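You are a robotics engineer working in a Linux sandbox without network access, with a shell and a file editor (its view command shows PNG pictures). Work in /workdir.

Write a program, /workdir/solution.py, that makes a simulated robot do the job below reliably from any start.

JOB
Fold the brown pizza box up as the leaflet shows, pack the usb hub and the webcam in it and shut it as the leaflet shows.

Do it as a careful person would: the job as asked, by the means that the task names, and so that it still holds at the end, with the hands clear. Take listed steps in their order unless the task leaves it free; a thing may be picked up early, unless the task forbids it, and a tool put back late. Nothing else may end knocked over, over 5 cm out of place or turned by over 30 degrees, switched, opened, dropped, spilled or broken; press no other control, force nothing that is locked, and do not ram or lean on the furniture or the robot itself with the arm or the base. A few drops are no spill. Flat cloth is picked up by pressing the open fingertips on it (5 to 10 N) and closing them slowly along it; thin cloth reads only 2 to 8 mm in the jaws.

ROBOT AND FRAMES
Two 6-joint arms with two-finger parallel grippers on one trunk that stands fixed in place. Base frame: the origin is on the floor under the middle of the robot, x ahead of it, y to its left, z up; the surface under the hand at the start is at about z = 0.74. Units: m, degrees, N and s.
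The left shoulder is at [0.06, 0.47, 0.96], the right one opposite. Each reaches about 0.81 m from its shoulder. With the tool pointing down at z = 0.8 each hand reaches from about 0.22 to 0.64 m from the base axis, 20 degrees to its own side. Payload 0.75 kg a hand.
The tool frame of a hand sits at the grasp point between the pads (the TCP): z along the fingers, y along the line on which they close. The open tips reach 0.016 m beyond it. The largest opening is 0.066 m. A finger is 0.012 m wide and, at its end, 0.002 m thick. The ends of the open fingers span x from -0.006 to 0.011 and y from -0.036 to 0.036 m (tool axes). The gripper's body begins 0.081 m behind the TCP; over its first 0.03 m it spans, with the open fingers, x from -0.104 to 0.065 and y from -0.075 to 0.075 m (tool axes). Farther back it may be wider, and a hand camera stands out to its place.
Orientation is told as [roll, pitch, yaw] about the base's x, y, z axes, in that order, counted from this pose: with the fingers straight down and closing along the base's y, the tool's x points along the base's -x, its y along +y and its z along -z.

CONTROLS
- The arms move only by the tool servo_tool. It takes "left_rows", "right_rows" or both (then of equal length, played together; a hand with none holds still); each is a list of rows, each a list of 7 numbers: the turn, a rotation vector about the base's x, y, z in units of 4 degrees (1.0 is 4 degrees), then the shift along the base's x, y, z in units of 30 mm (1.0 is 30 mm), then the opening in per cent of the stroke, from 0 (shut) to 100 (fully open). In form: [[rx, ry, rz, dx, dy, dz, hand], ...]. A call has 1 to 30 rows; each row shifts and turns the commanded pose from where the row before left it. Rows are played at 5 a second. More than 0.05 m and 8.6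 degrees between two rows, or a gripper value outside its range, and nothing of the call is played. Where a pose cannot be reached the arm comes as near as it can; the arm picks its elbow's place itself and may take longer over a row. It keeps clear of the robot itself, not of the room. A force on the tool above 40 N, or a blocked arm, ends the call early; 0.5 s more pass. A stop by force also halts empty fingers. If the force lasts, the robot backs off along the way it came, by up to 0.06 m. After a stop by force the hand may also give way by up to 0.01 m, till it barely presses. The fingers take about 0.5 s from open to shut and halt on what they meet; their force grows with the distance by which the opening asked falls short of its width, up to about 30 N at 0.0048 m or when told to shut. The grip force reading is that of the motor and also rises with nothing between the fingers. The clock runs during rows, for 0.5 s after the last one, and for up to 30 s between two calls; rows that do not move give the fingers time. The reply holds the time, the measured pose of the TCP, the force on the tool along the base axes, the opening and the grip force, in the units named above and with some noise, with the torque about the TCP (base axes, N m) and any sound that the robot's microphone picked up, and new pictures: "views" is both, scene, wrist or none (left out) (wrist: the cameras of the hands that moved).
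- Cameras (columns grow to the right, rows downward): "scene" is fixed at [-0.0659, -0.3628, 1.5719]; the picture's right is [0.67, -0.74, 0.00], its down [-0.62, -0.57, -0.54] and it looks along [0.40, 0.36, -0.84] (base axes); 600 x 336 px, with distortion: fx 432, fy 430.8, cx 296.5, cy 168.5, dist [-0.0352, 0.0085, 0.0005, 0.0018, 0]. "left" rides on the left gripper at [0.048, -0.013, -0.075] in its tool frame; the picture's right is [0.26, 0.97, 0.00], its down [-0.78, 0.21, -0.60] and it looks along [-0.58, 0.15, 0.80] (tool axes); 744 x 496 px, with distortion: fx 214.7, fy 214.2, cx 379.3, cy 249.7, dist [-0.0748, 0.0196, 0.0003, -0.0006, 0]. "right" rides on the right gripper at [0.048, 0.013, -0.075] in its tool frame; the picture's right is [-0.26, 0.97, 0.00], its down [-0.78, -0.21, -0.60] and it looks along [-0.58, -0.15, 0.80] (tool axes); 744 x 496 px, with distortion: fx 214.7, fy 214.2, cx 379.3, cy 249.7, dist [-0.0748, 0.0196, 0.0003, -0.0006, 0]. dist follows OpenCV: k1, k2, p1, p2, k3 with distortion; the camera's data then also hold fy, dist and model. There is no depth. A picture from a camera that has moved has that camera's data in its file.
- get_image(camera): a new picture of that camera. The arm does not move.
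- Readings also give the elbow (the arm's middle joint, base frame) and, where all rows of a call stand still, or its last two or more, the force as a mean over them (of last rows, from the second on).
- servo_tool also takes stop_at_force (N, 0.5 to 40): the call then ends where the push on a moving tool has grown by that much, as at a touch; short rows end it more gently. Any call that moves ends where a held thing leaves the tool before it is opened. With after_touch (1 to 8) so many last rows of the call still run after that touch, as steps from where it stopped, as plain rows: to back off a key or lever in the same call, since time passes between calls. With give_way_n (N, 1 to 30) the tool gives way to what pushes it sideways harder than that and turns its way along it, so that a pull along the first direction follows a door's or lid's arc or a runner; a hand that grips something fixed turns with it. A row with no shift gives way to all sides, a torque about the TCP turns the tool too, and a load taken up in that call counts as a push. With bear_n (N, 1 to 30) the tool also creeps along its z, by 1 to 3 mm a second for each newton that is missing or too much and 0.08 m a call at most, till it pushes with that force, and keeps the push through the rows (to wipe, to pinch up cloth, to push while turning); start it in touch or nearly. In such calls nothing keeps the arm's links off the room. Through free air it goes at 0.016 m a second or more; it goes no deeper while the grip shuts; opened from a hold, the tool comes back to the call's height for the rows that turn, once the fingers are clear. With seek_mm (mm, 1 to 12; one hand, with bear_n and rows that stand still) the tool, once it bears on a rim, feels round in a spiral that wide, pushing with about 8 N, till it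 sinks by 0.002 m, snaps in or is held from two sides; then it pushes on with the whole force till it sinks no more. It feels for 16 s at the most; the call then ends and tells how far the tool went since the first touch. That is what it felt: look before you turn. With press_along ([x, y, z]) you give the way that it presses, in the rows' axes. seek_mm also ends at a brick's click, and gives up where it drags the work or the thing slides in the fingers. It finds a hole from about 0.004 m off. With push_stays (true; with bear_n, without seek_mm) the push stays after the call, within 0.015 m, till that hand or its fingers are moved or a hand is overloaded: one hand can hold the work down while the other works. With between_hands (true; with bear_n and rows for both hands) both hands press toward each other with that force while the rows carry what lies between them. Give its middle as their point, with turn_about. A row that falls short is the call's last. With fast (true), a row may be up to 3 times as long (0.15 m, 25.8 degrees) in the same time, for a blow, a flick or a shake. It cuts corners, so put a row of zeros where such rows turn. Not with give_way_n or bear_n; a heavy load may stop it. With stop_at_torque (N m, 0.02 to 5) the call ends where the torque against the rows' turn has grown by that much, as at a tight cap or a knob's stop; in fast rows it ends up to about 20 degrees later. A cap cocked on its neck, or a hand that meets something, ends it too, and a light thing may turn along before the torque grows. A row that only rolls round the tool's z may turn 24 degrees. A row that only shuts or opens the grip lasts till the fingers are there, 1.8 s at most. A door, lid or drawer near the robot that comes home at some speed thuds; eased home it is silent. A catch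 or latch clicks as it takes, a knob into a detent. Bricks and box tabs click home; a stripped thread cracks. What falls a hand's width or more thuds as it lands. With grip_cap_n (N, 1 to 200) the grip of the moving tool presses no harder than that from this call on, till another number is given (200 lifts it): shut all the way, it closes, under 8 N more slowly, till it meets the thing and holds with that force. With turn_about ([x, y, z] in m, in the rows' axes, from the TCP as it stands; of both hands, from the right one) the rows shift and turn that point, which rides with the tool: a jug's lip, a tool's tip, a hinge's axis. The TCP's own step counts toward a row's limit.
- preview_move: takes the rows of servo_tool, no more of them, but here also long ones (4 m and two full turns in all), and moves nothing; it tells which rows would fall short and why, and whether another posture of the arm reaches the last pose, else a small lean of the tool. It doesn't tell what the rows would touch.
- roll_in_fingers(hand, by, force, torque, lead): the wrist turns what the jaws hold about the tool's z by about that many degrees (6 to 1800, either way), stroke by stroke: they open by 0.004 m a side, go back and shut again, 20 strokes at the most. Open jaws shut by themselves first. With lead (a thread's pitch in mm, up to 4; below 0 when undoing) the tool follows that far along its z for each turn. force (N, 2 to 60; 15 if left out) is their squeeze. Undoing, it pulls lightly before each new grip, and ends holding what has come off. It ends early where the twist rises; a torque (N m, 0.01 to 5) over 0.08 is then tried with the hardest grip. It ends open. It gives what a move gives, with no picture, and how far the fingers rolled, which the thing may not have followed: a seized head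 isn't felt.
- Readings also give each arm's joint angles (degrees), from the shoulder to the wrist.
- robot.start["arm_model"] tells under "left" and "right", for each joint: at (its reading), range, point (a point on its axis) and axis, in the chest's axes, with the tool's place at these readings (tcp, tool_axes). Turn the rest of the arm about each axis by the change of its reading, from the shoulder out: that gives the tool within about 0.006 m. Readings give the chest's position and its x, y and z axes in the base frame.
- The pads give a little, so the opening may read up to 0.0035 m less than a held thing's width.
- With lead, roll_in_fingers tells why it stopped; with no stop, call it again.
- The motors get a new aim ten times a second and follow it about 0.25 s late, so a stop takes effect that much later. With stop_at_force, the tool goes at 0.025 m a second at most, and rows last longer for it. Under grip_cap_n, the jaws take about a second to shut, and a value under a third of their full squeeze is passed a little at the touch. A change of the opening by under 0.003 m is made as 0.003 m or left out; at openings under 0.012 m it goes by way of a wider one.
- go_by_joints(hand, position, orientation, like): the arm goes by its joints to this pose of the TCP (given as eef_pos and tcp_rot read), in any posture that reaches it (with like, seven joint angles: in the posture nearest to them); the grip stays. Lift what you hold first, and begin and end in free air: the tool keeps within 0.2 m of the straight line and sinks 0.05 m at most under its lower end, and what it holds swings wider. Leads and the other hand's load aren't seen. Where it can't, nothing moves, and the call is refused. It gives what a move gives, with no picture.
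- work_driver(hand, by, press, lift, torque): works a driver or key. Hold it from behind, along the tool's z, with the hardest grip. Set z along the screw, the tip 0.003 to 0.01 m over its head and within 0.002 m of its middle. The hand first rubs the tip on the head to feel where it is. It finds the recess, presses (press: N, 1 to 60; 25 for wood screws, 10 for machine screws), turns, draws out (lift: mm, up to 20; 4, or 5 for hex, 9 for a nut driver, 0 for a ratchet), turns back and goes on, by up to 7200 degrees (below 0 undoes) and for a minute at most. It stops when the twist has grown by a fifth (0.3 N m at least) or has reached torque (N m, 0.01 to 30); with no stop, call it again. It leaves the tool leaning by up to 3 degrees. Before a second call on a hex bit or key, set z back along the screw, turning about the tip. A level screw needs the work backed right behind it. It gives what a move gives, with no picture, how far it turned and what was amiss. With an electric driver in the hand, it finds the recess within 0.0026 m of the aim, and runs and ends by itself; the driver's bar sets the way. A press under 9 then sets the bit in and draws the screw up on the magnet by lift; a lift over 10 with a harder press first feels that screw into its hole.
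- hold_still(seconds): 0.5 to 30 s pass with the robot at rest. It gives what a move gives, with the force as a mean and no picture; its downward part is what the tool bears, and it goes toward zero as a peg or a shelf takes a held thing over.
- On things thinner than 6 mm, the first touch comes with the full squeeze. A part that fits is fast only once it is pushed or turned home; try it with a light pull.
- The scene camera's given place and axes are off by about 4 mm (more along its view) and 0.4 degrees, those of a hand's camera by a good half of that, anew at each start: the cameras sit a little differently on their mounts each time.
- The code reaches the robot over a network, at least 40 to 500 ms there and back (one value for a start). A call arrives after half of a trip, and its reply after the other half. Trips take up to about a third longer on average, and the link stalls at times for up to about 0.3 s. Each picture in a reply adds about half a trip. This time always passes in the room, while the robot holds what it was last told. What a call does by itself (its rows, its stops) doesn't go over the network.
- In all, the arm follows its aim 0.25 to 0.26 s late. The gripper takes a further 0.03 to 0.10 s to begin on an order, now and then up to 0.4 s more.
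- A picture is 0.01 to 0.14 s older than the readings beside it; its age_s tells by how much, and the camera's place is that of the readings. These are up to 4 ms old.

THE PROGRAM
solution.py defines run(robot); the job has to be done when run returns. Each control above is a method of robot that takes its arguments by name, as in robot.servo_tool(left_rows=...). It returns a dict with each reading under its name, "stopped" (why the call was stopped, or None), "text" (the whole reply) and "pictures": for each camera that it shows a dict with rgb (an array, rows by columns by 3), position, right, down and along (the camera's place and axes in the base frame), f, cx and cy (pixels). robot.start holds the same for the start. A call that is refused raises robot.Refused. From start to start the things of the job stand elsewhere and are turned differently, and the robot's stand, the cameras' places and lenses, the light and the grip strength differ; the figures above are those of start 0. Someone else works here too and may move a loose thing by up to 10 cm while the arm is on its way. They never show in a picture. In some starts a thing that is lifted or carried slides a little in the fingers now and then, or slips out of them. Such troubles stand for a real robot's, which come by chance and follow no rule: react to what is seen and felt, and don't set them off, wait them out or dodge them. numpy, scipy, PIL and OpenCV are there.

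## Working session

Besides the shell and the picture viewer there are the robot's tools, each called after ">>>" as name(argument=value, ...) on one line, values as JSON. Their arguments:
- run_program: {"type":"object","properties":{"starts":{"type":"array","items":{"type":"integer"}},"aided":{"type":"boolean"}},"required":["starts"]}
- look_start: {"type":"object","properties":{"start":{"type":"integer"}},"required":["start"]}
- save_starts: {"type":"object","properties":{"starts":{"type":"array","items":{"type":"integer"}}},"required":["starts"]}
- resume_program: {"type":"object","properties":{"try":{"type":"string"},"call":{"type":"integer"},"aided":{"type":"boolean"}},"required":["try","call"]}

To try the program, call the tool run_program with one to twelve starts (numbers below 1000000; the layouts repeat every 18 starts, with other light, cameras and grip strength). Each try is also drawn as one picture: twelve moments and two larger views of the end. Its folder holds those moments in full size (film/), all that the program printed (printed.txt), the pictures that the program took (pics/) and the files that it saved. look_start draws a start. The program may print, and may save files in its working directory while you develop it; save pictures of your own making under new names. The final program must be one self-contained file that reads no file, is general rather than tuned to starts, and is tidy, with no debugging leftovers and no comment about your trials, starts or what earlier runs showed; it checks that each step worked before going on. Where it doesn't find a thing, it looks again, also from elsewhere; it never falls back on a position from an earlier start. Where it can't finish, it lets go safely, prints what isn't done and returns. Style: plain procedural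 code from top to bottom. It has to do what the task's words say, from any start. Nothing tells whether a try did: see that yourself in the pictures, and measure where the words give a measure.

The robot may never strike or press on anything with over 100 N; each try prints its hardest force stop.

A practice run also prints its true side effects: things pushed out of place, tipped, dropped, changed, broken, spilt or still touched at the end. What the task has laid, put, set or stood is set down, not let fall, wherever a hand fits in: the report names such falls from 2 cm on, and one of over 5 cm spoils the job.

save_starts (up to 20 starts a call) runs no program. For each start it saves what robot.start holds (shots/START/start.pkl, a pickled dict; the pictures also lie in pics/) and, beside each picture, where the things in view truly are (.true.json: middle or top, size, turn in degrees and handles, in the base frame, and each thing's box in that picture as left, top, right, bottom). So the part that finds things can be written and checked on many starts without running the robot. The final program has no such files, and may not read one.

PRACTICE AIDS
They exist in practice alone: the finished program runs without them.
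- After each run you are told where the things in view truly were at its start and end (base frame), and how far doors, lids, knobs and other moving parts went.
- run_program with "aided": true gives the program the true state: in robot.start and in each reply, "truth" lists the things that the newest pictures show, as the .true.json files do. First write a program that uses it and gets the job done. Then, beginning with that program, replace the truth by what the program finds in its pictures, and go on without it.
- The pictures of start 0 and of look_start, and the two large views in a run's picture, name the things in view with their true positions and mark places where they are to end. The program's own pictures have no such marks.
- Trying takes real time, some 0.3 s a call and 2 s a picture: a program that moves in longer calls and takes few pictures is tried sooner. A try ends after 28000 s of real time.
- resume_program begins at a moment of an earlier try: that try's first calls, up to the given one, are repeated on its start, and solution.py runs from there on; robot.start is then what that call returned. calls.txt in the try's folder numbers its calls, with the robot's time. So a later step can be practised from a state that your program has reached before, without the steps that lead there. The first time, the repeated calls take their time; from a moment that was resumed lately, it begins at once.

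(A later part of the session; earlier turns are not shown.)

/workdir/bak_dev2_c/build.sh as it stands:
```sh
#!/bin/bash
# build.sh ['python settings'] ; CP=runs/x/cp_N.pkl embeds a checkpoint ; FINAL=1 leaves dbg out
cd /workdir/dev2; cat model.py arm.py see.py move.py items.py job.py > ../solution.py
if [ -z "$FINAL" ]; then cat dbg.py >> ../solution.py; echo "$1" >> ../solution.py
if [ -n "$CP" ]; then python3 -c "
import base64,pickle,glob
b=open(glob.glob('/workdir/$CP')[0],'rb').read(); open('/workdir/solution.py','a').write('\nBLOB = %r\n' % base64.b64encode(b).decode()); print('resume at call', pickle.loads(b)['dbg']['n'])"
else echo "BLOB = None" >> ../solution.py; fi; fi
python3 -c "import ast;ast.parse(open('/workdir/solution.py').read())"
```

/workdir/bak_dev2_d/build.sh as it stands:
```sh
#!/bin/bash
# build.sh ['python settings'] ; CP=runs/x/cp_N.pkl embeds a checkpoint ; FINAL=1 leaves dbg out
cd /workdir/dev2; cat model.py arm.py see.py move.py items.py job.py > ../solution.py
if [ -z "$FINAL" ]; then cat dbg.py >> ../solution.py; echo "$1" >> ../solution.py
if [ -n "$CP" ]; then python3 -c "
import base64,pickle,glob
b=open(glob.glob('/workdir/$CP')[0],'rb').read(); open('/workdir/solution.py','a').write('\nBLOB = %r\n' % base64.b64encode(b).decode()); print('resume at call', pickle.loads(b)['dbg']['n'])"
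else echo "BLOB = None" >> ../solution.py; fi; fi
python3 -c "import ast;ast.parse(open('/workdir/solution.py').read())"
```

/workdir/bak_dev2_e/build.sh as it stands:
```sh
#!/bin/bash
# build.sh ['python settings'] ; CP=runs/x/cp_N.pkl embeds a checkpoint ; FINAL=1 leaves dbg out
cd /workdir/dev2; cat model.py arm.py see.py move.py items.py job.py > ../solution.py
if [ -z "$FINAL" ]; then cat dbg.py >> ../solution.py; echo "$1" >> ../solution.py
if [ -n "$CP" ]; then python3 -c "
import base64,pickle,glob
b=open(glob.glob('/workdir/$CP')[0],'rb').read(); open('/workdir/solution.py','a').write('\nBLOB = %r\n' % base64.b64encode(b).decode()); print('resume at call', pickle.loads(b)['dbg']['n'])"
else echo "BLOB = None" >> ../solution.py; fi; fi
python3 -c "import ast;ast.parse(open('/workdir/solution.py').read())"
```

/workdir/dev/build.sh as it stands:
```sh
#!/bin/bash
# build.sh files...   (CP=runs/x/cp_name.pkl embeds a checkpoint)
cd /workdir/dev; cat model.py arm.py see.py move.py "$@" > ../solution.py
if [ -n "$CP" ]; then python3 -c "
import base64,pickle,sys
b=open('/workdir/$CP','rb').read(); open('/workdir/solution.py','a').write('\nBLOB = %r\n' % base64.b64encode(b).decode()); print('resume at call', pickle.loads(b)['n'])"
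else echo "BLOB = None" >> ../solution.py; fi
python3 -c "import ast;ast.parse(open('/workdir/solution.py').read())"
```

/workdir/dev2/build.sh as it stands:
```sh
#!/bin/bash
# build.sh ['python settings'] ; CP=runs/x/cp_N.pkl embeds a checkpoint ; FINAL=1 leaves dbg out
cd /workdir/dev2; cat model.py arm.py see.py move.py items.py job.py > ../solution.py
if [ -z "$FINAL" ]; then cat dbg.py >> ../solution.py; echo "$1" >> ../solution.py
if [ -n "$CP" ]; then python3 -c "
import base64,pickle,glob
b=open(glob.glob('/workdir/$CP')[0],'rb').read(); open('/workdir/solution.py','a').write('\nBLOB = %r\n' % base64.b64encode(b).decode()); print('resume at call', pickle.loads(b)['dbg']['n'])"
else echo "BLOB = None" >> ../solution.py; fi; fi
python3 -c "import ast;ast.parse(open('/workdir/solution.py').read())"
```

```bash
cd /workdir/dev2; cat items.py; sed -n 88,112p see.py
```

```text
# ---------------------------------------------------------------- the things to pack

# Length, width and height in m, and the X of each one's place in the box.
ITEMS = {'usb hub': ((0.090, 0.034, 0.017), 27), 'webcam': ((0.074, 0.030, 0.019), -27)}
LOOKOUTS = [(0.36, -0.14, 0.98), (0.49, -0.17, 0.97), (0.30, -0.2, 0.97), (0.38, -0.28, 1.0), (0.33, -0.02, 0.97)]


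def shade(view):
    """How light each pixel is, as a share of the brightest surfaces in its picture."""
    return view['light'] / np.percentile(view['light'], 92)


def likeness(view, name, strict):
    """How much each pixel has this item's colour (+1) or not (-1): teal for the hub, dark grey for the webcam."""
    red, green, blue = np.moveaxis(view['balanced'], -1, 0)
    teal = (np.minimum(green, blue) - red) / (view['light'] + 15)
    if name == 'usb hub':
        like = np.minimum((teal - 0.11 - 0.2 * strict) / 0.07, (blue / (green + 1) - 0.75) / 0.1)
    else:
        like = np.minimum((0.58 - 0.3 * strict - shade(view)) / 0.08, (0.18 - np.maximum(teal, view['tint'] / (view['light'] + 8))) / 0.07)
    return cv2.morphologyEx(np.clip(like, -1, 1).astype(np.float32), cv2.MORPH_CLOSE, np.ones((5, 5))) * view['open']


def footprint(name, spot, margin=0.0):
    """Points that cover an item at this x, y and yaw."""
    length, width, _ = ITEMS[name][0]
    grid = np.array(np.meshgrid(np.linspace(-1, 1, 11) * (length / 2 + margin), np.linspace(-1, 1, 5) * (width / 2 + margin)))
    return grid.reshape(2, -1).T @ yawed(spot[2])[:2, :2].T + spot[:2]


def in_box_frame(points):
    return (points - world.x[:2]) @ yawed(world.x[2])[:2, :2] * 1000


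def floor_under(spot):
    return TABLE + CARD * (np.abs(in_box_frame(np.array(spot[:2]))).max() < 80)


def outline_item(view, like, name, spot):
    """Refines an item's x, y and yaw till its outline holds the most of what looks like it."""
    cam, (length, width, height) = true_camera(view), ITEMS[name][0]
    corners = np.array(block(-length / 2, length / 2, -width / 2, width / 2, 0.001, height - 0.001))

    def misfit(change):
        uv = project(cam, corners @ yawed(spot[2] + change[2]).T + (*(spot[:2] + change[:2] / 1000), floor_under(spot)))
        mask = np.zeros(like.shape, np.uint8)
        cv2.fillConvexPoly(mask, cv2.convexHull(np.round(uv * 16).astype(np.int32)), 255, cv2.LINE_AA, 4)
        return -float(np.vdot(mask, like))
    best = minimize(misfit, np.zeros(3), method='Nelder-Mead', options=dict(initial_simplex=np.r_[np.zeros((1, 3)), 4 * np.eye(3)], maxfev=90))
    return spot + best.x * (0.001, 0.001, 1)


def on_top(view, image, name, spot):
    """An image's values on the top of an item, and how far each of them is from its middle."""
    points = footprint(name, spot, -0.005)
    uv = project(true_camera(view), np.c_[points, np.full(len(points), floor_under(spot) + ITEMS[name][0][2])])
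    return sample(image, uv), np.linalg.norm(points - spot[:2], axis=1)


def has_ring(view, spot):
    """Whether a dark thing at this spot is lighter in its middle, as the webcam is round its lens."""
    light, distance = on_top(view, view['light'], 'webcam', spot)
    return np.percentile(light[distance < 0.016], 80) > 1.15 * np.median(light[distance >= 0.016]) + 6


def stands_out(view, spot):
    """Whether a dark thing at this spot has much lighter ground along both of its sides, as a shadow has not."""
    sides = footprint('webcam', spot, 0.013).reshape(5, 11, 2)[[0, -1], 2:-2].reshape(-1, 2)
    ground = sample(view['light'], project(true_camera(view), np.c_[sides, np.full(len(sides), floor_under(spot) + 0.01)]))
    return np.median(ground.reshape(2, -1), axis=1).min() > 1.5 * np.median(on_top(view, view['light'], 'webcam', spot)[0])


def patches(view, like, name, bridge):
    """The patches with an item's colour that have about its size, with gaps bridged: how badly each fits, and its x, y and yaw."""
    step, (length, width, height) = 0.002, ITEMS[name][0]
    flat = (table_map(view, like, TABLE + 0.6 * height, step) > 0.2).astype(np.uint8)
    flat = cv2.morphologyEx(cv2.morphologyEx(flat, cv2.MORPH_CLOSE, np.ones((bridge, bridge))), cv2.MORPH_OPEN, np.ones((3, 3)))
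    for patch in cv2.findContours(flat, cv2.RETR_LIST, cv2.CHAIN_APPROX_NONE)[0]:
        corners = cv2.boxPoints(cv2.minAreaRect(patch))[:, ::-1] * step - (0, 0.5)
        short, long = sorted(np.diff(corners[:3], axis=0), key=np.linalg.norm)
        size = np.array([np.linalg.norm(long) / length, np.linalg.norm(short) / width])
        x, y = corners.mean(0)
        filled = cv2.contourArea(patch) * step ** 2 / max(size.prod() * length * width, 1e-9)
        if 0.8 < size[0] < 1.4 and 0.7 < size[1] < 1.8 and filled > 0.65 and 0.16 < x < 0.72 and abs(y) < 0.42:
            yield np.abs(size - 1.05).sum() - 2 * filled, np.array([x, y, math.degrees(math.atan2(long[1], long[0]))])


def spot_item(view, name, near=None):
    """Where a picture shows an item, as x, y and yaw, or None. Where it is expected, glare or shadow may hide a good part of it."""
    maps = [likeness(view, name, strict) for strict in (0, 0.5, 1)]
    found = [(misfit + bridge, spot, like) for like in maps for bridge in (5, 15) for misfit, spot in patches(view, like, name, bridge)]
    for _, spot, like in sorted(found, key=lambda patch: patch[0]) + [(0, near, maps[0])] * (near is not None):
        spot = outline_item(view, like, name, spot)
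        expected = near is not None and np.linalg.norm(spot[:2] - near[:2]) < 0.04
        if np.mean(on_top(view, like, name, spot)[0] > 0) > 0.5:
            if name == 'usb hub' or has_ring(view, spot) or expected and stands_out(view, spot):
                return spot
    return None


def find_item(name):
    """Looks for an item with the right hand's camera from one place after another, and with the scene camera."""
    for lookout in LOOKOUTS:
        hover('right', lookout, (1, 0, 0), see=True)
        for camera in ('right', 'scene'):
            spot = spot_item(views_of(camera)[0], name, world.items.get(name) if camera == 'right' else None)
            if spot is not None:
                world.items[name] = spot
                return
    raise Trouble('the %s is not to be seen' % name)


def clears_platform(tip, R):
    points = tip + (np.concatenate(hand_parts(STROKE)) - TIP) @ R.T
    return np.max(points[:, ::2] - PLATFORM, axis=1).min() > 0.012


def grasp_at(spot, hold):
    """The station for an item at a spot; hold is the hand's lean along it and across it, and a turn by 0 or 180 degrees."""
    lean, slant, flip = hold
    R = yawed(spot[2] + flip) @ axes_of((*np.tan(np.radians([lean, slant])), -1), (1, 0, 0))
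    return dict(tip=np.array([*spot[:2], floor_under(spot) + 0.004 + 0.016 * abs(math.tan(math.radians(slant)))]), axes=R)


def can_reach(station):
    postures = [posture_for('right', station['tip'] + lift * UP, station['axes']) for lift in (0, 0.08)]
    return clears_platform(station['tip'], station['axes']) and all(q is not None and q[2] > 0.45 and abs(q[5]) < 2.9 for q in postures)


def choose_hold(spot, goal):
    """The most upright hold that works for taking an item and for setting it down, with the mount away from the shoulder if it can be."""
    outward = heading(spot[2]) @ (spot[:2] - rig.arms['right'].points[1, :2]) > 0
    for slant, lean, flip in itertools.product((0, 7, -7, 14, -14, 20, -20), (10, 22), (0, 180) if outward else (180, 0)):
        if can_reach(grasp_at(spot, (lean, slant, flip))) and can_reach(grasp_at(goal, (lean, slant, 0))):
            return lean, slant, flip
    return None


def draw_within_reach(name):
    """Presses on an item that lies where it cannot be gripped, and draws it away from the platform or toward the right shoulder."""
    spot, height = world.items[name], ITEMS[name][0][2]
    way = np.r_[(1, 0) if spot[0] < 0.3 else rig.arms['right'].points[1, :2] - spot[:2], 0]
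    way = way / np.linalg.norm(way)
    end = spot[:2] + 0.018 * heading(spot[2]) * np.sign(heading(spot[2]) @ way[:2])
    station = next(filter(can_reach, (dict(tip=np.r_[end, TABLE + height], axes=axes_of(-UP - lean * way, -way)) for lean in (0.6, 0.8))), None)
    if station is None:
        raise Trouble('the %s lies out of reach' % name)
    approach('right', dict(station, shift=0.06 * UP), 0, back=0)
    go_free('right', [dict(station, shift=0.012 * UP)], 0.08)
    go('right', [station, dict(force=-9 * UP, rows=3), dict(shift=0.045 * way, force=4 * way - 9 * UP), dict(rows=2)], 0.04)
    withdraw('right')
    find_item(name)


def pick(name, goal):
    """Takes an item with the right hand, looking again on the way down. Gives the hold, or None if it missed."""
    width, steady = ITEMS[name][0][1] * 1000, 0
    for _ in range(10):
        spot = world.items[name]
        hold = choose_hold(spot, goal)
        if hold is None:
            draw_within_reach(name)
            steady = 0
            continue
        station = grasp_at(spot, hold)
        above = UP * (0.035 if steady else 0.085)
        rise = UP * max(0, TABLE + above[2] - aimed_tip('right')[0][2])
        go_free('right', [dict(shift=rise), dict(station, shift=above, swing=True, grip=width + 24)], see=True)
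        seen = spot_item(views_of('right')[0], name, spot)
        if seen is None:
            go_free('right', [dict(shift=0.05 * UP)])
            find_item(name)
        else:
            world.items[name] = seen
        steady = (steady + 1) * (seen is not None and np.linalg.norm(seen[:2] - spot[:2]) < (0.006 if steady else 0.02))
        if steady == 2:
            station = grasp_at((*seen[:2], spot[2] + (seen[2] - spot[2] + 90) % 180 - 90), hold)
            go('right', [dict(station, shift=0.022 * UP), station, dict(rows=1)], 0.05)
            go('right', [dict(grip=0), dict(rows=3)], grip_cap_n=15)
            return hold if 12 < opening('right') < width + 5 else None
    raise Trouble('the %s does not stay in its place' % name)


def let_go():
    go_free('right', [dict(grip=max(opening('right') + 12, 30), rows=3), dict(shift=0.03 * UP, speed=0.06), dict(shift=0.055 * UP)],
            grip_cap_n=200, see=True)


def bring(name, goal, there):
    """Carries an item to a spot and sets it down, till a look shows that it is there; goal is a function of the estimate."""
    for _ in range(5):
        if there(world.items[name]):
            return
        hold = pick(name, goal())
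        if hold is not None:
            station = grasp_at(goal(), (*hold[:2], 0))
            height = 0.07 if floor_under(goal()) > TABLE else 0.035
            go_free('right', [dict(shift=0.015 * UP, speed=0.05), dict(shift=(height - 0.015) * UP), dict(station, shift=height * UP, swing=True)], see=True)
            if opening('right') > 12:
                look('right')
                go_free('right', [dict(grasp_at(goal(), (*hold[:2], 0)), shift=0.022 * UP)], 0.08)
            if opening('right') > 12:
                go('right', [grasp_at(goal(), (*hold[:2], 0)), dict(rows=1)], 0.04)
        let_go()
        seen = spot_item(look('right')[0], name, world.items[name] if hold is None else goal())
        if seen is None:
            find_item(name)
        else:
            world.items[name] = seen
    if not there(world.items[name]):
        raise Trouble('the %s could not be moved' % name)


def in_the_way(name, spot):
    """Whether an item lies where the blank will be slid, or where the right hand works before it."""
    points, via = footprint(name, spot, 0.012), turning_spot(SPOTS['side+'])
    for x, y, yaw in [*np.linspace(world.x[BOX], via, 5), *np.linspace(via, SPOTS['side+'], 4), SPOTS['side-'], SPOTS['front']]:
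        local = (points - (x, y)) @ yawed(yaw)[:2, :2]
        if np.any(label_at(*local.T) >= 0):
            return True
    return bool(np.any((np.abs(local[:, 0] - 0.01) < 0.03) & (local[:, 1] > -0.23)))


def free_spot(name):
    """The roomiest spot near by on the bare table where an item is not in the way."""
    bare = 0
    for lookout in LOOKOUTS[:3]:
        hover('right', lookout, (1, 0, 0), see=True)
        view = views_of('right')[0]
        bare = np.maximum(bare, table_map(view, ((shade(view) > 0.6) & (np.ptp(view['balanced'], axis=2) < 0.15 * view['light'])) * view['open']))
    bare = cv2.medianBlur((bare > 0.5).astype(np.uint8), 3)

    def cells(points):
        return np.round((points + (0, 0.5)) / 0.004).astype(np.int32)
    cv2.fillConvexPoly(bare, cv2.convexHull(cells(footprint(name, world.items[name], 0.016))[:, ::-1].copy()), 1)
    room = cv2.distanceTransform(bare, cv2.DIST_L2, 5) * 0.004
    spots = [np.array([x, y, 0]) for x in np.arange(0.28, 0.53, 0.01) for y in np.arange(-0.27, -0.11, 0.01)]
    choices = [(min(room[tuple(cells(footprint(name, s)).T)].min(), 0.035) + 0.05 * s[1], k) for k, s in enumerate(spots)
               if not in_the_way(name, s + (0, 0.008, 0))]
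    if not choices or max(choices)[0] < 0:
        raise Trouble('there is no room for the %s' % name)
    return spots[max(choices)[1]]


def make_room():
    for name in ITEMS:
        find_item(name)
    for name in sorted(ITEMS, key=lambda name: world.items[name][1]):
        if in_the_way(name, world.items[name]):
            goal = free_spot(name)
            bring(name, lambda: goal, lambda spot: not in_the_way(name, spot))


def packed(name, spot):
    """Whether an item lies in the box, clear of the wings, the flap and the other item's place."""
    x, y = in_box_frame(footprint(name, spot)).T
    x = x * np.sign(ITEMS[name][1])
    return x.min() > -2 and x.max() < 66 and y.min() > -63 and y.max() < 70


def pack():
    park('left')
    for name, (_, x) in ITEMS.items():
        find_item(name)
        bring(name, lambda: np.array([*at(x, -3, 0)[:2], world.x[2] + 90]), lambda spot: packed(name, spot))
    return np.clip((tint / (light + 2) - 0.2) / 0.12, -1, 1) * np.clip((light - 30) / 14, 0, 1)


def prepare(name, cam):
    """A camera's picture with maps of how light and how brown each pixel is, and of what the robot leaves open."""
    rgb = cv2.GaussianBlur(cam['rgb'].astype(np.float32), (0, 0), 0.8) * (190 / world.white[name]).astype(np.float32)
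    view = dict(cam, name=name, balanced=rgb, tint=rgb[..., 0] - rgb[..., 2], light=rgb.mean(2))
    if name in HANDS:
        p, R = read_pose(name)
        view['q'] = read_joints(name)
        view['mount'] = R.T @ np.array([cam['position'] - p, cam['right'], cam['down'], cam['along']]).T
    card = cardness(view['tint'], view['light'])
    view['open'] = (~robot_mask(view) | (card > 0.9)).astype(np.float32)
    view['card'] = card * view['open']
    return view


def views_of(*cameras):
    """The pictures of the last reply, and new ones where it has none."""
    pictures = dict(rig.reply.get('pictures') or {})
    for name in cameras:
        if name not in pictures:
            pictures.update(rig.robot.get_image(camera=name)['pictures'])
    rig.reply = dict(rig.reply, pictures=pictures)
    return [prepare(name, pictures[name]) for name in cameras]
```

```bash
cd /workdir/dev2; FINAL=1 ./build.sh; wc ../solution.py; python3 -m pyflakes ../solution.py 2>&1 | head; md5sum ../solution.py; cp ../solution.py ../final_v1.py
```

```text
 1877 11809 89714 ../solution.py
python3.13: No module named pyflakes
ac36f294ae8aff3a5c5944a7f09b41e8  ../solution.py
```

>>> run_program(starts=[108,109,110,111,112,113,114,115,116,117,118,119])

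```text
start 108: the program ran to its end; ended at 801 s after 222 calls; force stops 0; side effects: none; picture: runs/084_start108/film.png
truly, at the start (base frame, m): brown pizza box middle [0.353, 0.105, 0.741], turned -13.0 degrees; usb hub middle [0.315, -0.263, 0.748], turned 147.0 degrees; brown pizza box inside top [0.353, 0.106, 0.743], turned -13.0 degrees; webcam middle [0.358, -0.188, 0.749], turned -3.0 degrees; brown pizza box front wall middle [0.329, 0.0, 0.741], turned to -0.0 degrees (shut 90.0, open 0.0); hard disk middle [0.405, -0.348, 0.789], turned -90.0 degrees; brown pizza box left side middle [0.248, 0.128, 0.741], turned to -0.0 degrees (shut 90.0, open 0.0); brown pizza box wall top middle [0.323, -0.028, 0.741], turned to -0.0 degrees (shut 90.0, open 0.0); brown pizza box right side middle [0.457, 0.081, 0.741], turned to -0.0 degrees (shut 90.0, open 0.0); hard disk middle [0.405, -0.392, 0.789], turned -90.0 degrees; brown pizza box left front ear middle [0.225, 0.024, 0.741], turned to -0.0 degrees (shut 90.0, open 0.0); brown pizza box back wall middle [0.377, 0.209, 0.741], turned to -0.0 degrees (shut 90.0, open 0.0); brown pizza box right front ear middle [0.433, -0.024, 0.741], turned to -0.0 degrees (shut 90.0, open 0.0); brown pizza box inner wall middle [0.316, -0.056, 0.741], turned to -0.0 degrees (shut 90.0, open 0.0); brown pizza box left back ear middle [0.272, 0.232, 0.741], turned to 0.0 degrees (shut 90.0, open 0.0); brown pizza box right back ear middle [0.481, 0.185, 0.741], turned to 0.0 degrees (shut 90.0, open 0.0)
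truly, at the end (base frame, m): brown pizza box inside top [0.349, 0.047, 0.743], turned 1.0 degrees; hard disk middle [0.405, -0.348, 0.789], turned -90.0 degrees; memory module middle [0.288, -0.348, 0.769], turned -90.0 degrees; hard disk middle [0.405, -0.392, 0.789], turned -90.0 degrees; memory module middle [0.288, -0.392, 0.769], turned -90.0 degrees; wireless card middle [0.225, -0.37, 0.77], turned -90.0 degrees; slotted holder middle [0.338, -0.37, 0.754], turned -90.0 degrees; brown pizza box wall top middle [0.351, -0.034, 0.793], turned to 85.7 degrees (shut 90.0, open 0.0); brown pizza box front wall middle [0.351, -0.037, 0.767], turned to 89.5 degrees (shut 90.0, open 0.0); brown pizza box lid flap middle [0.35, -0.025, 0.773], turned to 87.8 degrees (shut 90.0, open 0.0); brown pizza box inner wall middle [0.35, -0.03, 0.768], turned to 93.4 degrees (shut 90.0, open 0.0); heat sink middle [0.217, -0.49, 0.753], turned -90.0 degrees; brown pizza box lid middle [0.349, 0.052, 0.793], turned to 91.8 degrees (shut 90.0, open 0.0); brown pizza box left lid wing middle [0.273, 0.047, 0.774], turned to 92.6 degrees (shut 90.0, open 0.0); brown pizza box left side middle [0.267, 0.043, 0.767], turned to 89.7 degrees (shut 90.0, open 0.0); brown pizza box right side middle [0.43, 0.047, 0.767], turned to 89.7 degrees (shut 90.0, open 0.0)
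truly, parts that move: brown pizza box front wall turns from 90 (shut) to 0 (open) degrees: -0 at the start, -0.2 to 90.7 on the way, 89.5 at the end; brown pizza box left side turns from 90 (shut) to 0 (open) degrees: -0 at the start, -0 to 146 on the way, 89.7 at the end; brown pizza box wall top turns from 90 (shut) to 0 (open) degrees: -0 at the start, -0.2 to 98.3 on the way, 85.7 at the end; brown pizza box right side turns from 90 (shut) to 0 (open) degrees: -0 at the start, -0 to 148.7 on the way, 89.7 at the end; brown pizza box left front ear turns from 90 (shut) to 0 (open) degrees: -0 at the start, -27.4 to 160 on the way, 89.6 at the end; brown pizza box back wall turns from 90 (shut) to 0 (open) degrees: -0 at the start, -0.7 to 90.6 on the way, 87.5 at the end; brown pizza box right front ear turns from 90 (shut) to 0 (open) degrees: -0 at the start, -36.5 to 160.4 on the way, 89.6 at the end; brown pizza box inner wall turns from 90 (shut) to 0 (open) degrees: -0 at the start, -0 to 108.1 on the way, 93.4 at the end
The box is folded, packed and shut.

start 109: the program ran to its end; ended at 1030 s after 338 calls; force stops 0; side effects: none; picture: runs/084_start109/film.png
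truly, at the start (base frame, m): brown pizza box middle [0.391, 0.166, 0.741], turned -5.0 degrees; usb hub middle [0.425, -0.123, 0.748], turned -62.0 degrees; brown pizza box inside top [0.391, 0.168, 0.743], turned -5.0 degrees; webcam middle [0.338, -0.114, 0.749], turned -91.0 degrees; brown pizza box left side middle [0.284, 0.175, 0.741], turned to -0.0 degrees (shut 90.0, open 0.0); brown pizza box left front ear middle [0.275, 0.068, 0.741], turned to -0.0 degrees (shut 90.0, open 0.0); brown pizza box front wall middle [0.381, 0.059, 0.741], turned to -0.0 degrees (shut 90.0, open 0.0); brown pizza box left back ear middle [0.293, 0.282, 0.741], turned to 0.0 degrees (shut 90.0, open 0.0); brown pizza box wall top middle [0.379, 0.03, 0.741], turned to -0.0 degrees (shut 90.0, open 0.0); brown pizza box back wall middle [0.4, 0.273, 0.741], turned to -0.0 degrees (shut 90.0, open 0.0); brown pizza box inner wall middle [0.376, 0.002, 0.741], turned to -0.0 degrees (shut 90.0, open 0.0); brown pizza box right side middle [0.497, 0.157, 0.741], turned to -0.0 degrees (shut 90.0, open 0.0); memory module middle [0.338, -0.298, 0.769], turned -90.0 degrees; brown pizza box right front ear middle [0.488, 0.05, 0.741], turned to -0.0 degrees (shut 90.0, open 0.0); wireless card middle [0.275, -0.32, 0.77], turned -90.0 degrees; brown pizza box right back ear middle [0.507, 0.263, 0.741], turned to 0.0 degrees (shut 90.0, open 0.0)
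truly, at the end (base frame, m): brown pizza box inside top [0.354, 0.054, 0.743], turned 1.0 degrees; memory module middle [0.338, -0.298, 0.769], turned -90.0 degrees; wireless card middle [0.275, -0.32, 0.77], turned -90.0 degrees; memory module middle [0.338, -0.342, 0.769], turned -90.0 degrees; hard disk middle [0.455, -0.298, 0.789], turned -90.0 degrees; slotted holder middle [0.388, -0.32, 0.754], turned -90.0 degrees; hard disk middle [0.455, -0.342, 0.789], turned -90.0 degrees; brown pizza box wall top middle [0.356, -0.027, 0.793], turned to 86.6 degrees (shut 90.0, open 0.0); brown pizza box left front ear middle [0.304, -0.028, 0.767], turned to 89.6 degrees (shut 90.0, open 0.0); brown pizza box front wall middle [0.356, -0.03, 0.767], turned to 89.4 degrees (shut 90.0, open 0.0); heat sink middle [0.267, -0.44, 0.753], turned -90.0 degrees; brown pizza box inner wall middle [0.356, -0.023, 0.768], turned to 92.6 degrees (shut 90.0, open 0.0); brown pizza box lid flap middle [0.356, -0.018, 0.769], turned to 86.5 degrees (shut 90.0, open 0.0); brown pizza box lid middle [0.354, 0.059, 0.791], turned to 93.3 degrees (shut 90.0, open 0.0); cooling fan middle [0.265, -0.512, 0.746], turned -90.0 degrees; brown pizza box left side middle [0.273, 0.05, 0.767], turned to 89.7 degrees (shut 90.0, open 0.0)
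truly, parts that move: brown pizza box left side turns from 90 (shut) to 0 (open) degrees: -0 at the start, -0 to 144.8 on the way, 89.7 at the end; brown pizza box left front ear turns from 90 (shut) to 0 (open) degrees: -0 at the start, -24.1 to 161.1 on the way, 89.6 at the end; brown pizza box front wall turns from 90 (shut) to 0 (open) degrees: -0 at the start, -0.2 to 90.7 on the way, 89.4 at the end; brown pizza box left back ear turns from 90 (shut) to 0 (open) degrees: 0 at the start, -24.1 to 167.2 on the way, 90.7 at the end; brown pizza box wall top turns from 90 (shut) to 0 (open) degrees: -0 at the start, -0 to 97.9 on the way, 86.6 at the end; brown pizza box back wall turns from 90 (shut) to 0 (open) degrees: -0 at the start, -0.4 to 90.6 on the way, 87.7 at the end; brown pizza box inner wall turns from 90 (shut) to 0 (open) degrees: -0 at the start, -0 to 108.7 on the way, 92.6 at the end; brown pizza box right side turns from 90 (shut) to 0 (open) degrees: -0 at the start, -0 to 147.8 on the way, 89.7 at the end
The box is folded, packed and shut.

start 110: the program ran to its end; ended at 850 s after 251 calls; force stops 0; side effects: none; picture: runs/084_start110/film.png
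truly, at the start (base frame, m): brown pizza box middle [0.356, 0.144, 0.741], turned 30.0 degrees; usb hub middle [0.488, -0.127, 0.748], turned 148.0 degrees; brown pizza box inside top [0.355, 0.145, 0.743], turned 30.0 degrees; webcam middle [0.314, -0.104, 0.749], turned -5.0 degrees; brown pizza box right side middle [0.449, 0.197, 0.741], turned to -0.0 degrees (shut 90.0, open 0.0); brown pizza box back wall middle [0.302, 0.237, 0.741], turned to -0.0 degrees (shut 90.0, open 0.0); brown pizza box left front ear middle [0.316, -0.003, 0.741], turned to -0.0 degrees (shut 90.0, open 0.0); brown pizza box right back ear middle [0.395, 0.29, 0.741], turned to 0.0 degrees (shut 90.0, open 0.0); brown pizza box inner wall middle [0.438, 0.001, 0.741], turned to -0.0 degrees (shut 90.0, open 0.0); brown pizza box front wall middle [0.409, 0.051, 0.741], turned to -0.0 degrees (shut 90.0, open 0.0); brown pizza box wall top middle [0.424, 0.026, 0.741], turned to -0.0 degrees (shut 90.0, open 0.0); brown pizza box left side middle [0.263, 0.09, 0.741], turned to 0.0 degrees (shut 90.0, open 0.0); brown pizza box right front ear middle [0.502, 0.104, 0.741], turned to -0.0 degrees (shut 90.0, open 0.0); brown pizza box left back ear middle [0.21, 0.183, 0.741], turned to 0.0 degrees (shut 90.0, open 0.0); memory module middle [0.388, -0.298, 0.769], turned -90.0 degrees; brown pizza box lid middle [0.252, 0.325, 0.741], turned to -0.0 degrees (shut 90.0, open 0.0)
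truly, at the end (base frame, m): brown pizza box middle [0.36, 0.048, 0.741], turned 2.0 degrees; brown pizza box inside top [0.36, 0.05, 0.743], turned 2.0 degrees; wireless card middle [0.325, -0.32, 0.77], turned -90.0 degrees; memory module middle [0.388, -0.298, 0.769], turned -90.0 degrees; memory module middle [0.388, -0.342, 0.769], turned -90.0 degrees; hard disk middle [0.505, -0.298, 0.789], turned -90.0 degrees; slotted holder middle [0.437, -0.32, 0.754], turned -90.0 degrees; hard disk middle [0.505, -0.342, 0.789], turned -90.0 degrees; brown pizza box wall top middle [0.363, -0.03, 0.793], turned to 82.5 degrees (shut 90.0, open 0.0); heat sink middle [0.317, -0.44, 0.753], turned -90.0 degrees; brown pizza box left front ear middle [0.31, -0.032, 0.767], turned to 89.6 degrees (shut 90.0, open 0.0); brown pizza box front wall middle [0.363, -0.034, 0.767], turned to 89.5 degrees (shut 90.0, open 0.0); brown pizza box inner wall middle [0.363, -0.026, 0.768], turned to 96.6 degrees (shut 90.0, open 0.0); brown pizza box lid flap middle [0.362, -0.022, 0.772], turned to 87.5 degrees (shut 90.0, open 0.0); cooling fan middle [0.315, -0.512, 0.746], turned -90.0 degrees; brown pizza box lid middle [0.36, 0.055, 0.793], turned to 92.2 degrees (shut 90.0, open 0.0)
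truly, parts that move: brown pizza box right side turns from 90 (shut) to 0 (open) degrees: -0 at the start, -0 to 148.2 on the way, 89.7 at the end; brown pizza box back wall turns from 90 (shut) to 0 (open) degrees: -0 at the start, -0.3 to 90.6 on the way, 87.6 at the end; brown pizza box left front ear turns from 90 (shut) to 0 (open) degrees: -0 at the start, -26.4 to 162 on the way, 89.6 at the end; brown pizza box right back ear turns from 90 (shut) to 0 (open) degrees: 0 at the start, -34.1 to 160.1 on the way, 90.1 at the end; brown pizza box inner wall turns from 90 (shut) to 0 (open) degrees: -0 at the start, -0 to 108.2 on the way, 96.6 at the end; brown pizza box front wall turns from 90 (shut) to 0 (open) degrees: -0 at the start, -0.2 to 90.6 on the way, 89.5 at the end; brown pizza box wall top turns from 90 (shut) to 0 (open) degrees: -0 at the start, -0.2 to 97.2 on the way, 82.5 at the end; brown pizza box left side turns from 90 (shut) to 0 (open) degrees: 0 at the start, 0 to 145.7 on the way, 89.7 at the end
The box is folded, packed and shut.

start 111: the program ran to its end; ended at 771 s after 275 calls; force stops 4, the hardest at 44 N; side effects: none; picture: runs/084_start111/film.png
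truly, at the start (base frame, m): brown pizza box middle [0.389, 0.125, 0.741], turned -10.0 degrees; usb hub middle [0.444, -0.16, 0.748], turned 149.0 degrees; brown pizza box inside top [0.39, 0.126, 0.743], turned -10.0 degrees; webcam middle [0.245, -0.113, 0.749], turned 78.0 degrees; brown pizza box back wall middle [0.409, 0.23, 0.741], turned to -0.0 degrees (shut 90.0, open 0.0); brown pizza box left side middle [0.284, 0.144, 0.741], turned to -0.0 degrees (shut 90.0, open 0.0); brown pizza box right side middle [0.495, 0.105, 0.741], turned to -0.0 degrees (shut 90.0, open 0.0); brown pizza box left back ear middle [0.303, 0.249, 0.741], turned to 0.0 degrees (shut 90.0, open 0.0); brown pizza box front wall middle [0.37, 0.019, 0.741], turned to -0.0 degrees (shut 90.0, open 0.0); brown pizza box right back ear middle [0.514, 0.211, 0.741], turned to 0.0 degrees (shut 90.0, open 0.0); brown pizza box wall top middle [0.365, -0.009, 0.741], turned to -0.0 degrees (shut 90.0, open 0.0); brown pizza box left front ear middle [0.265, 0.038, 0.741], turned to -0.0 degrees (shut 90.0, open 0.0); brown pizza box right front ear middle [0.475, 0.0, 0.741], turned to -0.0 degrees (shut 90.0, open 0.0); brown pizza box lid middle [0.427, 0.331, 0.741], turned to 0.0 degrees (shut 90.0, open 0.0); brown pizza box inner wall middle [0.36, -0.037, 0.741], turned to -0.0 degrees (shut 90.0, open 0.0); brown pizza box left lid wing middle [0.332, 0.351, 0.741], turned to 0.0 degrees (shut 90.0, open 0.0)
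truly, at the end (base frame, m): brown pizza box middle [0.362, 0.085, 0.741], turned -1.0 degrees; usb hub middle [0.515, -0.132, 0.748], turned 180.0 degrees; brown pizza box inside top [0.362, 0.087, 0.743], turned -1.0 degrees; webcam middle [0.286, -0.134, 0.749], turned -176.0 degrees; brown pizza box inner wall middle [0.36, -0.008, 0.801], turned to 71.8 degrees (shut 90.0, open 0.0); brown pizza box left back ear middle [0.273, 0.192, 0.767], turned to -21.1 degrees (shut 90.0, open 0.0); brown pizza box wall top middle [0.359, -0.029, 0.785], turned to 25.3 degrees (shut 90.0, open 0.0); brown pizza box back wall middle [0.365, 0.192, 0.741], turned to -0.0 degrees (shut 90.0, open 0.0); brown pizza box right back ear middle [0.453, 0.189, 0.767], turned to -10.2 degrees (shut 90.0, open 0.0); brown pizza box left side middle [0.281, 0.087, 0.767], turned to 89.4 degrees (shut 90.0, open 0.0); brown pizza box right front ear middle [0.414, 0.004, 0.769], turned to 86.3 degrees (shut 90.0, open 0.0); brown pizza box front wall middle [0.36, -0.012, 0.762], turned to 51.8 degrees (shut 90.0, open 0.0); brown pizza box left front ear middle [0.308, 0.008, 0.767], turned to 88.6 degrees (shut 90.0, open 0.0); brown pizza box right side middle [0.445, 0.083, 0.767], turned to 86.8 degrees (shut 90.0, open 0.0); brown pizza box lid middle [0.368, 0.294, 0.741], turned to -0.0 degrees (shut 90.0, open 0.0); brown pizza box left lid wing middle [0.271, 0.3, 0.742], turned to 0.6 degrees (shut 90.0, open 0.0)
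truly, parts that move: brown pizza box back wall turns from 90 (shut) to 0 (open) degrees: -0 at the start, -0.1 to 6.8 on the way, -0 at the end; brown pizza box left side turns from 90 (shut) to 0 (open) degrees: -0 at the start, -0 to 149.7 on the way, 89.4 at the end; brown pizza box right side turns from 90 (shut) to 0 (open) degrees: -0 at the start, -0 to 145.5 on the way, 86.8 at the end; brown pizza box left back ear turns from 90 (shut) to 0 (open) degrees: 0 at the start, -40.5 to 0.3 on the way, -21.1 at the end; brown pizza box front wall turns from 90 (shut) to 0 (open) degrees: -0 at the start, -0.3 to 91.4 on the way, 51.8 at the end; brown pizza box right back ear turns from 90 (shut) to 0 (open) degrees: 0 at the start, -25.8 to 0.3 on the way, -10.2 at the end; brown pizza box wall top turns from 90 (shut) to 0 (open) degrees: -0 at the start, -0.1 to 63.6 on the way, 25.3 at the end; brown pizza box left front ear turns from 90 (shut) to 0 (open) degrees: -0 at the start, -40.6 to 161.2 on the way, 88.6 at the end
Stopped, because a move was cut short: stopped in row 2 (right hand): the force on the tool passed its limit at 40 N (the readings are from after the stop); the commanded pose is now the measured one. Not done: fold the front wall; tuck the back ears in; raise the lid; pack the usb hub and the webcam; fold the wings and the flap; shut the lid.

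start 112: the program ran to its end; ended at 890 s after 235 calls; force stops 0; side effects: none; picture: runs/084_start112/film.png
truly, at the start (base frame, m): brown pizza box middle [0.371, 0.121, 0.741], turned -11.0 degrees; usb hub middle [0.552, -0.224, 0.748], turned 70.0 degrees; brown pizza box inside top [0.371, 0.123, 0.743], turned -11.0 degrees; webcam middle [0.439, -0.227, 0.749], turned 26.0 degrees; hard disk middle [0.505, -0.348, 0.789], turned -90.0 degrees; memory module middle [0.388, -0.348, 0.769], turned -90.0 degrees; hard disk middle [0.505, -0.392, 0.789], turned -90.0 degrees; memory module middle [0.388, -0.392, 0.769], turned -90.0 degrees; brown pizza box left side middle [0.266, 0.141, 0.741], turned to -0.0 degrees (shut 90.0, open 0.0); wireless card middle [0.325, -0.37, 0.77], turned -90.0 degrees; slotted holder middle [0.438, -0.37, 0.754], turned -90.0 degrees; brown pizza box front wall middle [0.35, 0.016, 0.741], turned to -0.0 degrees (shut 90.0, open 0.0); brown pizza box left front ear middle [0.245, 0.036, 0.741], turned to -0.0 degrees (shut 90.0, open 0.0); brown pizza box wall top middle [0.345, -0.013, 0.741], turned to -0.0 degrees (shut 90.0, open 0.0); brown pizza box back wall middle [0.391, 0.226, 0.741], turned to -0.0 degrees (shut 90.0, open 0.0); brown pizza box inner wall middle [0.34, -0.041, 0.741], turned to -0.0 degrees (shut 90.0, open 0.0)
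truly, at the end (base frame, m): brown pizza box inside top [0.355, 0.053, 0.743], turned -1.0 degrees; wireless card middle [0.325, -0.37, 0.77], turned -90.0 degrees; memory module middle [0.388, -0.348, 0.769], turned -90.0 degrees; memory module middle [0.388, -0.392, 0.769], turned -90.0 degrees; hard disk middle [0.505, -0.348, 0.789], turned -90.0 degrees; slotted holder middle [0.438, -0.37, 0.754], turned -90.0 degrees; brown pizza box wall top middle [0.354, -0.028, 0.793], turned to 82.5 degrees (shut 90.0, open 0.0); hard disk middle [0.505, -0.392, 0.789], turned -90.0 degrees; brown pizza box front wall middle [0.354, -0.031, 0.767], turned to 89.5 degrees (shut 90.0, open 0.0); brown pizza box left front ear middle [0.302, -0.027, 0.767], turned to 89.6 degrees (shut 90.0, open 0.0); brown pizza box inner wall middle [0.354, -0.024, 0.768], turned to 96.7 degrees (shut 90.0, open 0.0); brown pizza box lid flap middle [0.354, -0.019, 0.767], turned to 85.8 degrees (shut 90.0, open 0.0); heat sink middle [0.317, -0.49, 0.753], turned -90.0 degrees; brown pizza box lid middle [0.355, 0.058, 0.79], turned to 94.0 degrees (shut 90.0, open 0.0); brown pizza box left side middle [0.274, 0.052, 0.767], turned to 89.7 degrees (shut 90.0, open 0.0); brown pizza box left lid wing middle [0.279, 0.056, 0.77], turned to 90.5 degrees (shut 90.0, open 0.0)
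truly, parts that move: brown pizza box left side turns from 90 (shut) to 0 (open) degrees: -0 at the start, -0 to 150.2 on the way, 89.7 at the end; brown pizza box front wall turns from 90 (shut) to 0 (open) degrees: -0 at the start, -0.2 to 90.6 on the way, 89.5 at the end; brown pizza box left front ear turns from 90 (shut) to 0 (open) degrees: -0 at the start, -42.6 to 161 on the way, 89.6 at the end; brown pizza box wall top turns from 90 (shut) to 0 (open) degrees: -0 at the start, -0.2 to 97.7 on the way, 82.5 at the end; brown pizza box back wall turns from 90 (shut) to 0 (open) degrees: -0 at the start, -0.7 to 90.6 on the way, 87.7 at the end; brown pizza box inner wall turns from 90 (shut) to 0 (open) degrees: -0 at the start, -0 to 109.6 on the way, 96.7 at the end; brown pizza box left back ear turns from 90 (shut) to 0 (open) degrees: 0 at the start, -42.6 to 163.9 on the way, 90.3 at the end; brown pizza box right side turns from 90 (shut) to 0 (open) degrees: -0 at the start, -0 to 147.6 on the way, 89.7 at the end
The box is folded, packed and shut.

start 113: the program ran to its end; ended at 866 s after 266 calls; force stops 0; side effects: none; picture: runs/084_start113/film.png
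truly, at the start (base frame, m): brown pizza box middle [0.435, 0.238, 0.741], turned -20.0 degrees; usb hub middle [0.498, -0.037, 0.748], turned -140.0 degrees; brown pizza box inside top [0.436, 0.24, 0.743], turned -20.0 degrees; webcam middle [0.294, -0.046, 0.749], turned -152.0 degrees; brown pizza box inner wall middle [0.38, 0.083, 0.741], turned to -0.0 degrees (shut 90.0, open 0.0); memory module middle [0.388, -0.248, 0.769], turned -90.0 degrees; brown pizza box wall top middle [0.389, 0.11, 0.741], turned to -0.0 degrees (shut 90.0, open 0.0); wireless card middle [0.325, -0.27, 0.77], turned -90.0 degrees; brown pizza box front wall middle [0.399, 0.137, 0.741], turned to -0.0 degrees (shut 90.0, open 0.0); hard disk middle [0.505, -0.248, 0.789], turned -90.0 degrees; brown pizza box back wall middle [0.472, 0.339, 0.741], turned to -0.0 degrees (shut 90.0, open 0.0); memory module middle [0.388, -0.292, 0.769], turned -90.0 degrees; brown pizza box right front ear middle [0.5, 0.101, 0.741], turned to -0.0 degrees (shut 90.0, open 0.0); brown pizza box left back ear middle [0.371, 0.375, 0.741], turned to 0.0 degrees (shut 90.0, open 0.0); slotted holder middle [0.437, -0.27, 0.754], turned -90.0 degrees; brown pizza box left front ear middle [0.298, 0.173, 0.741], turned to -0.0 degrees (shut 90.0, open 0.0)
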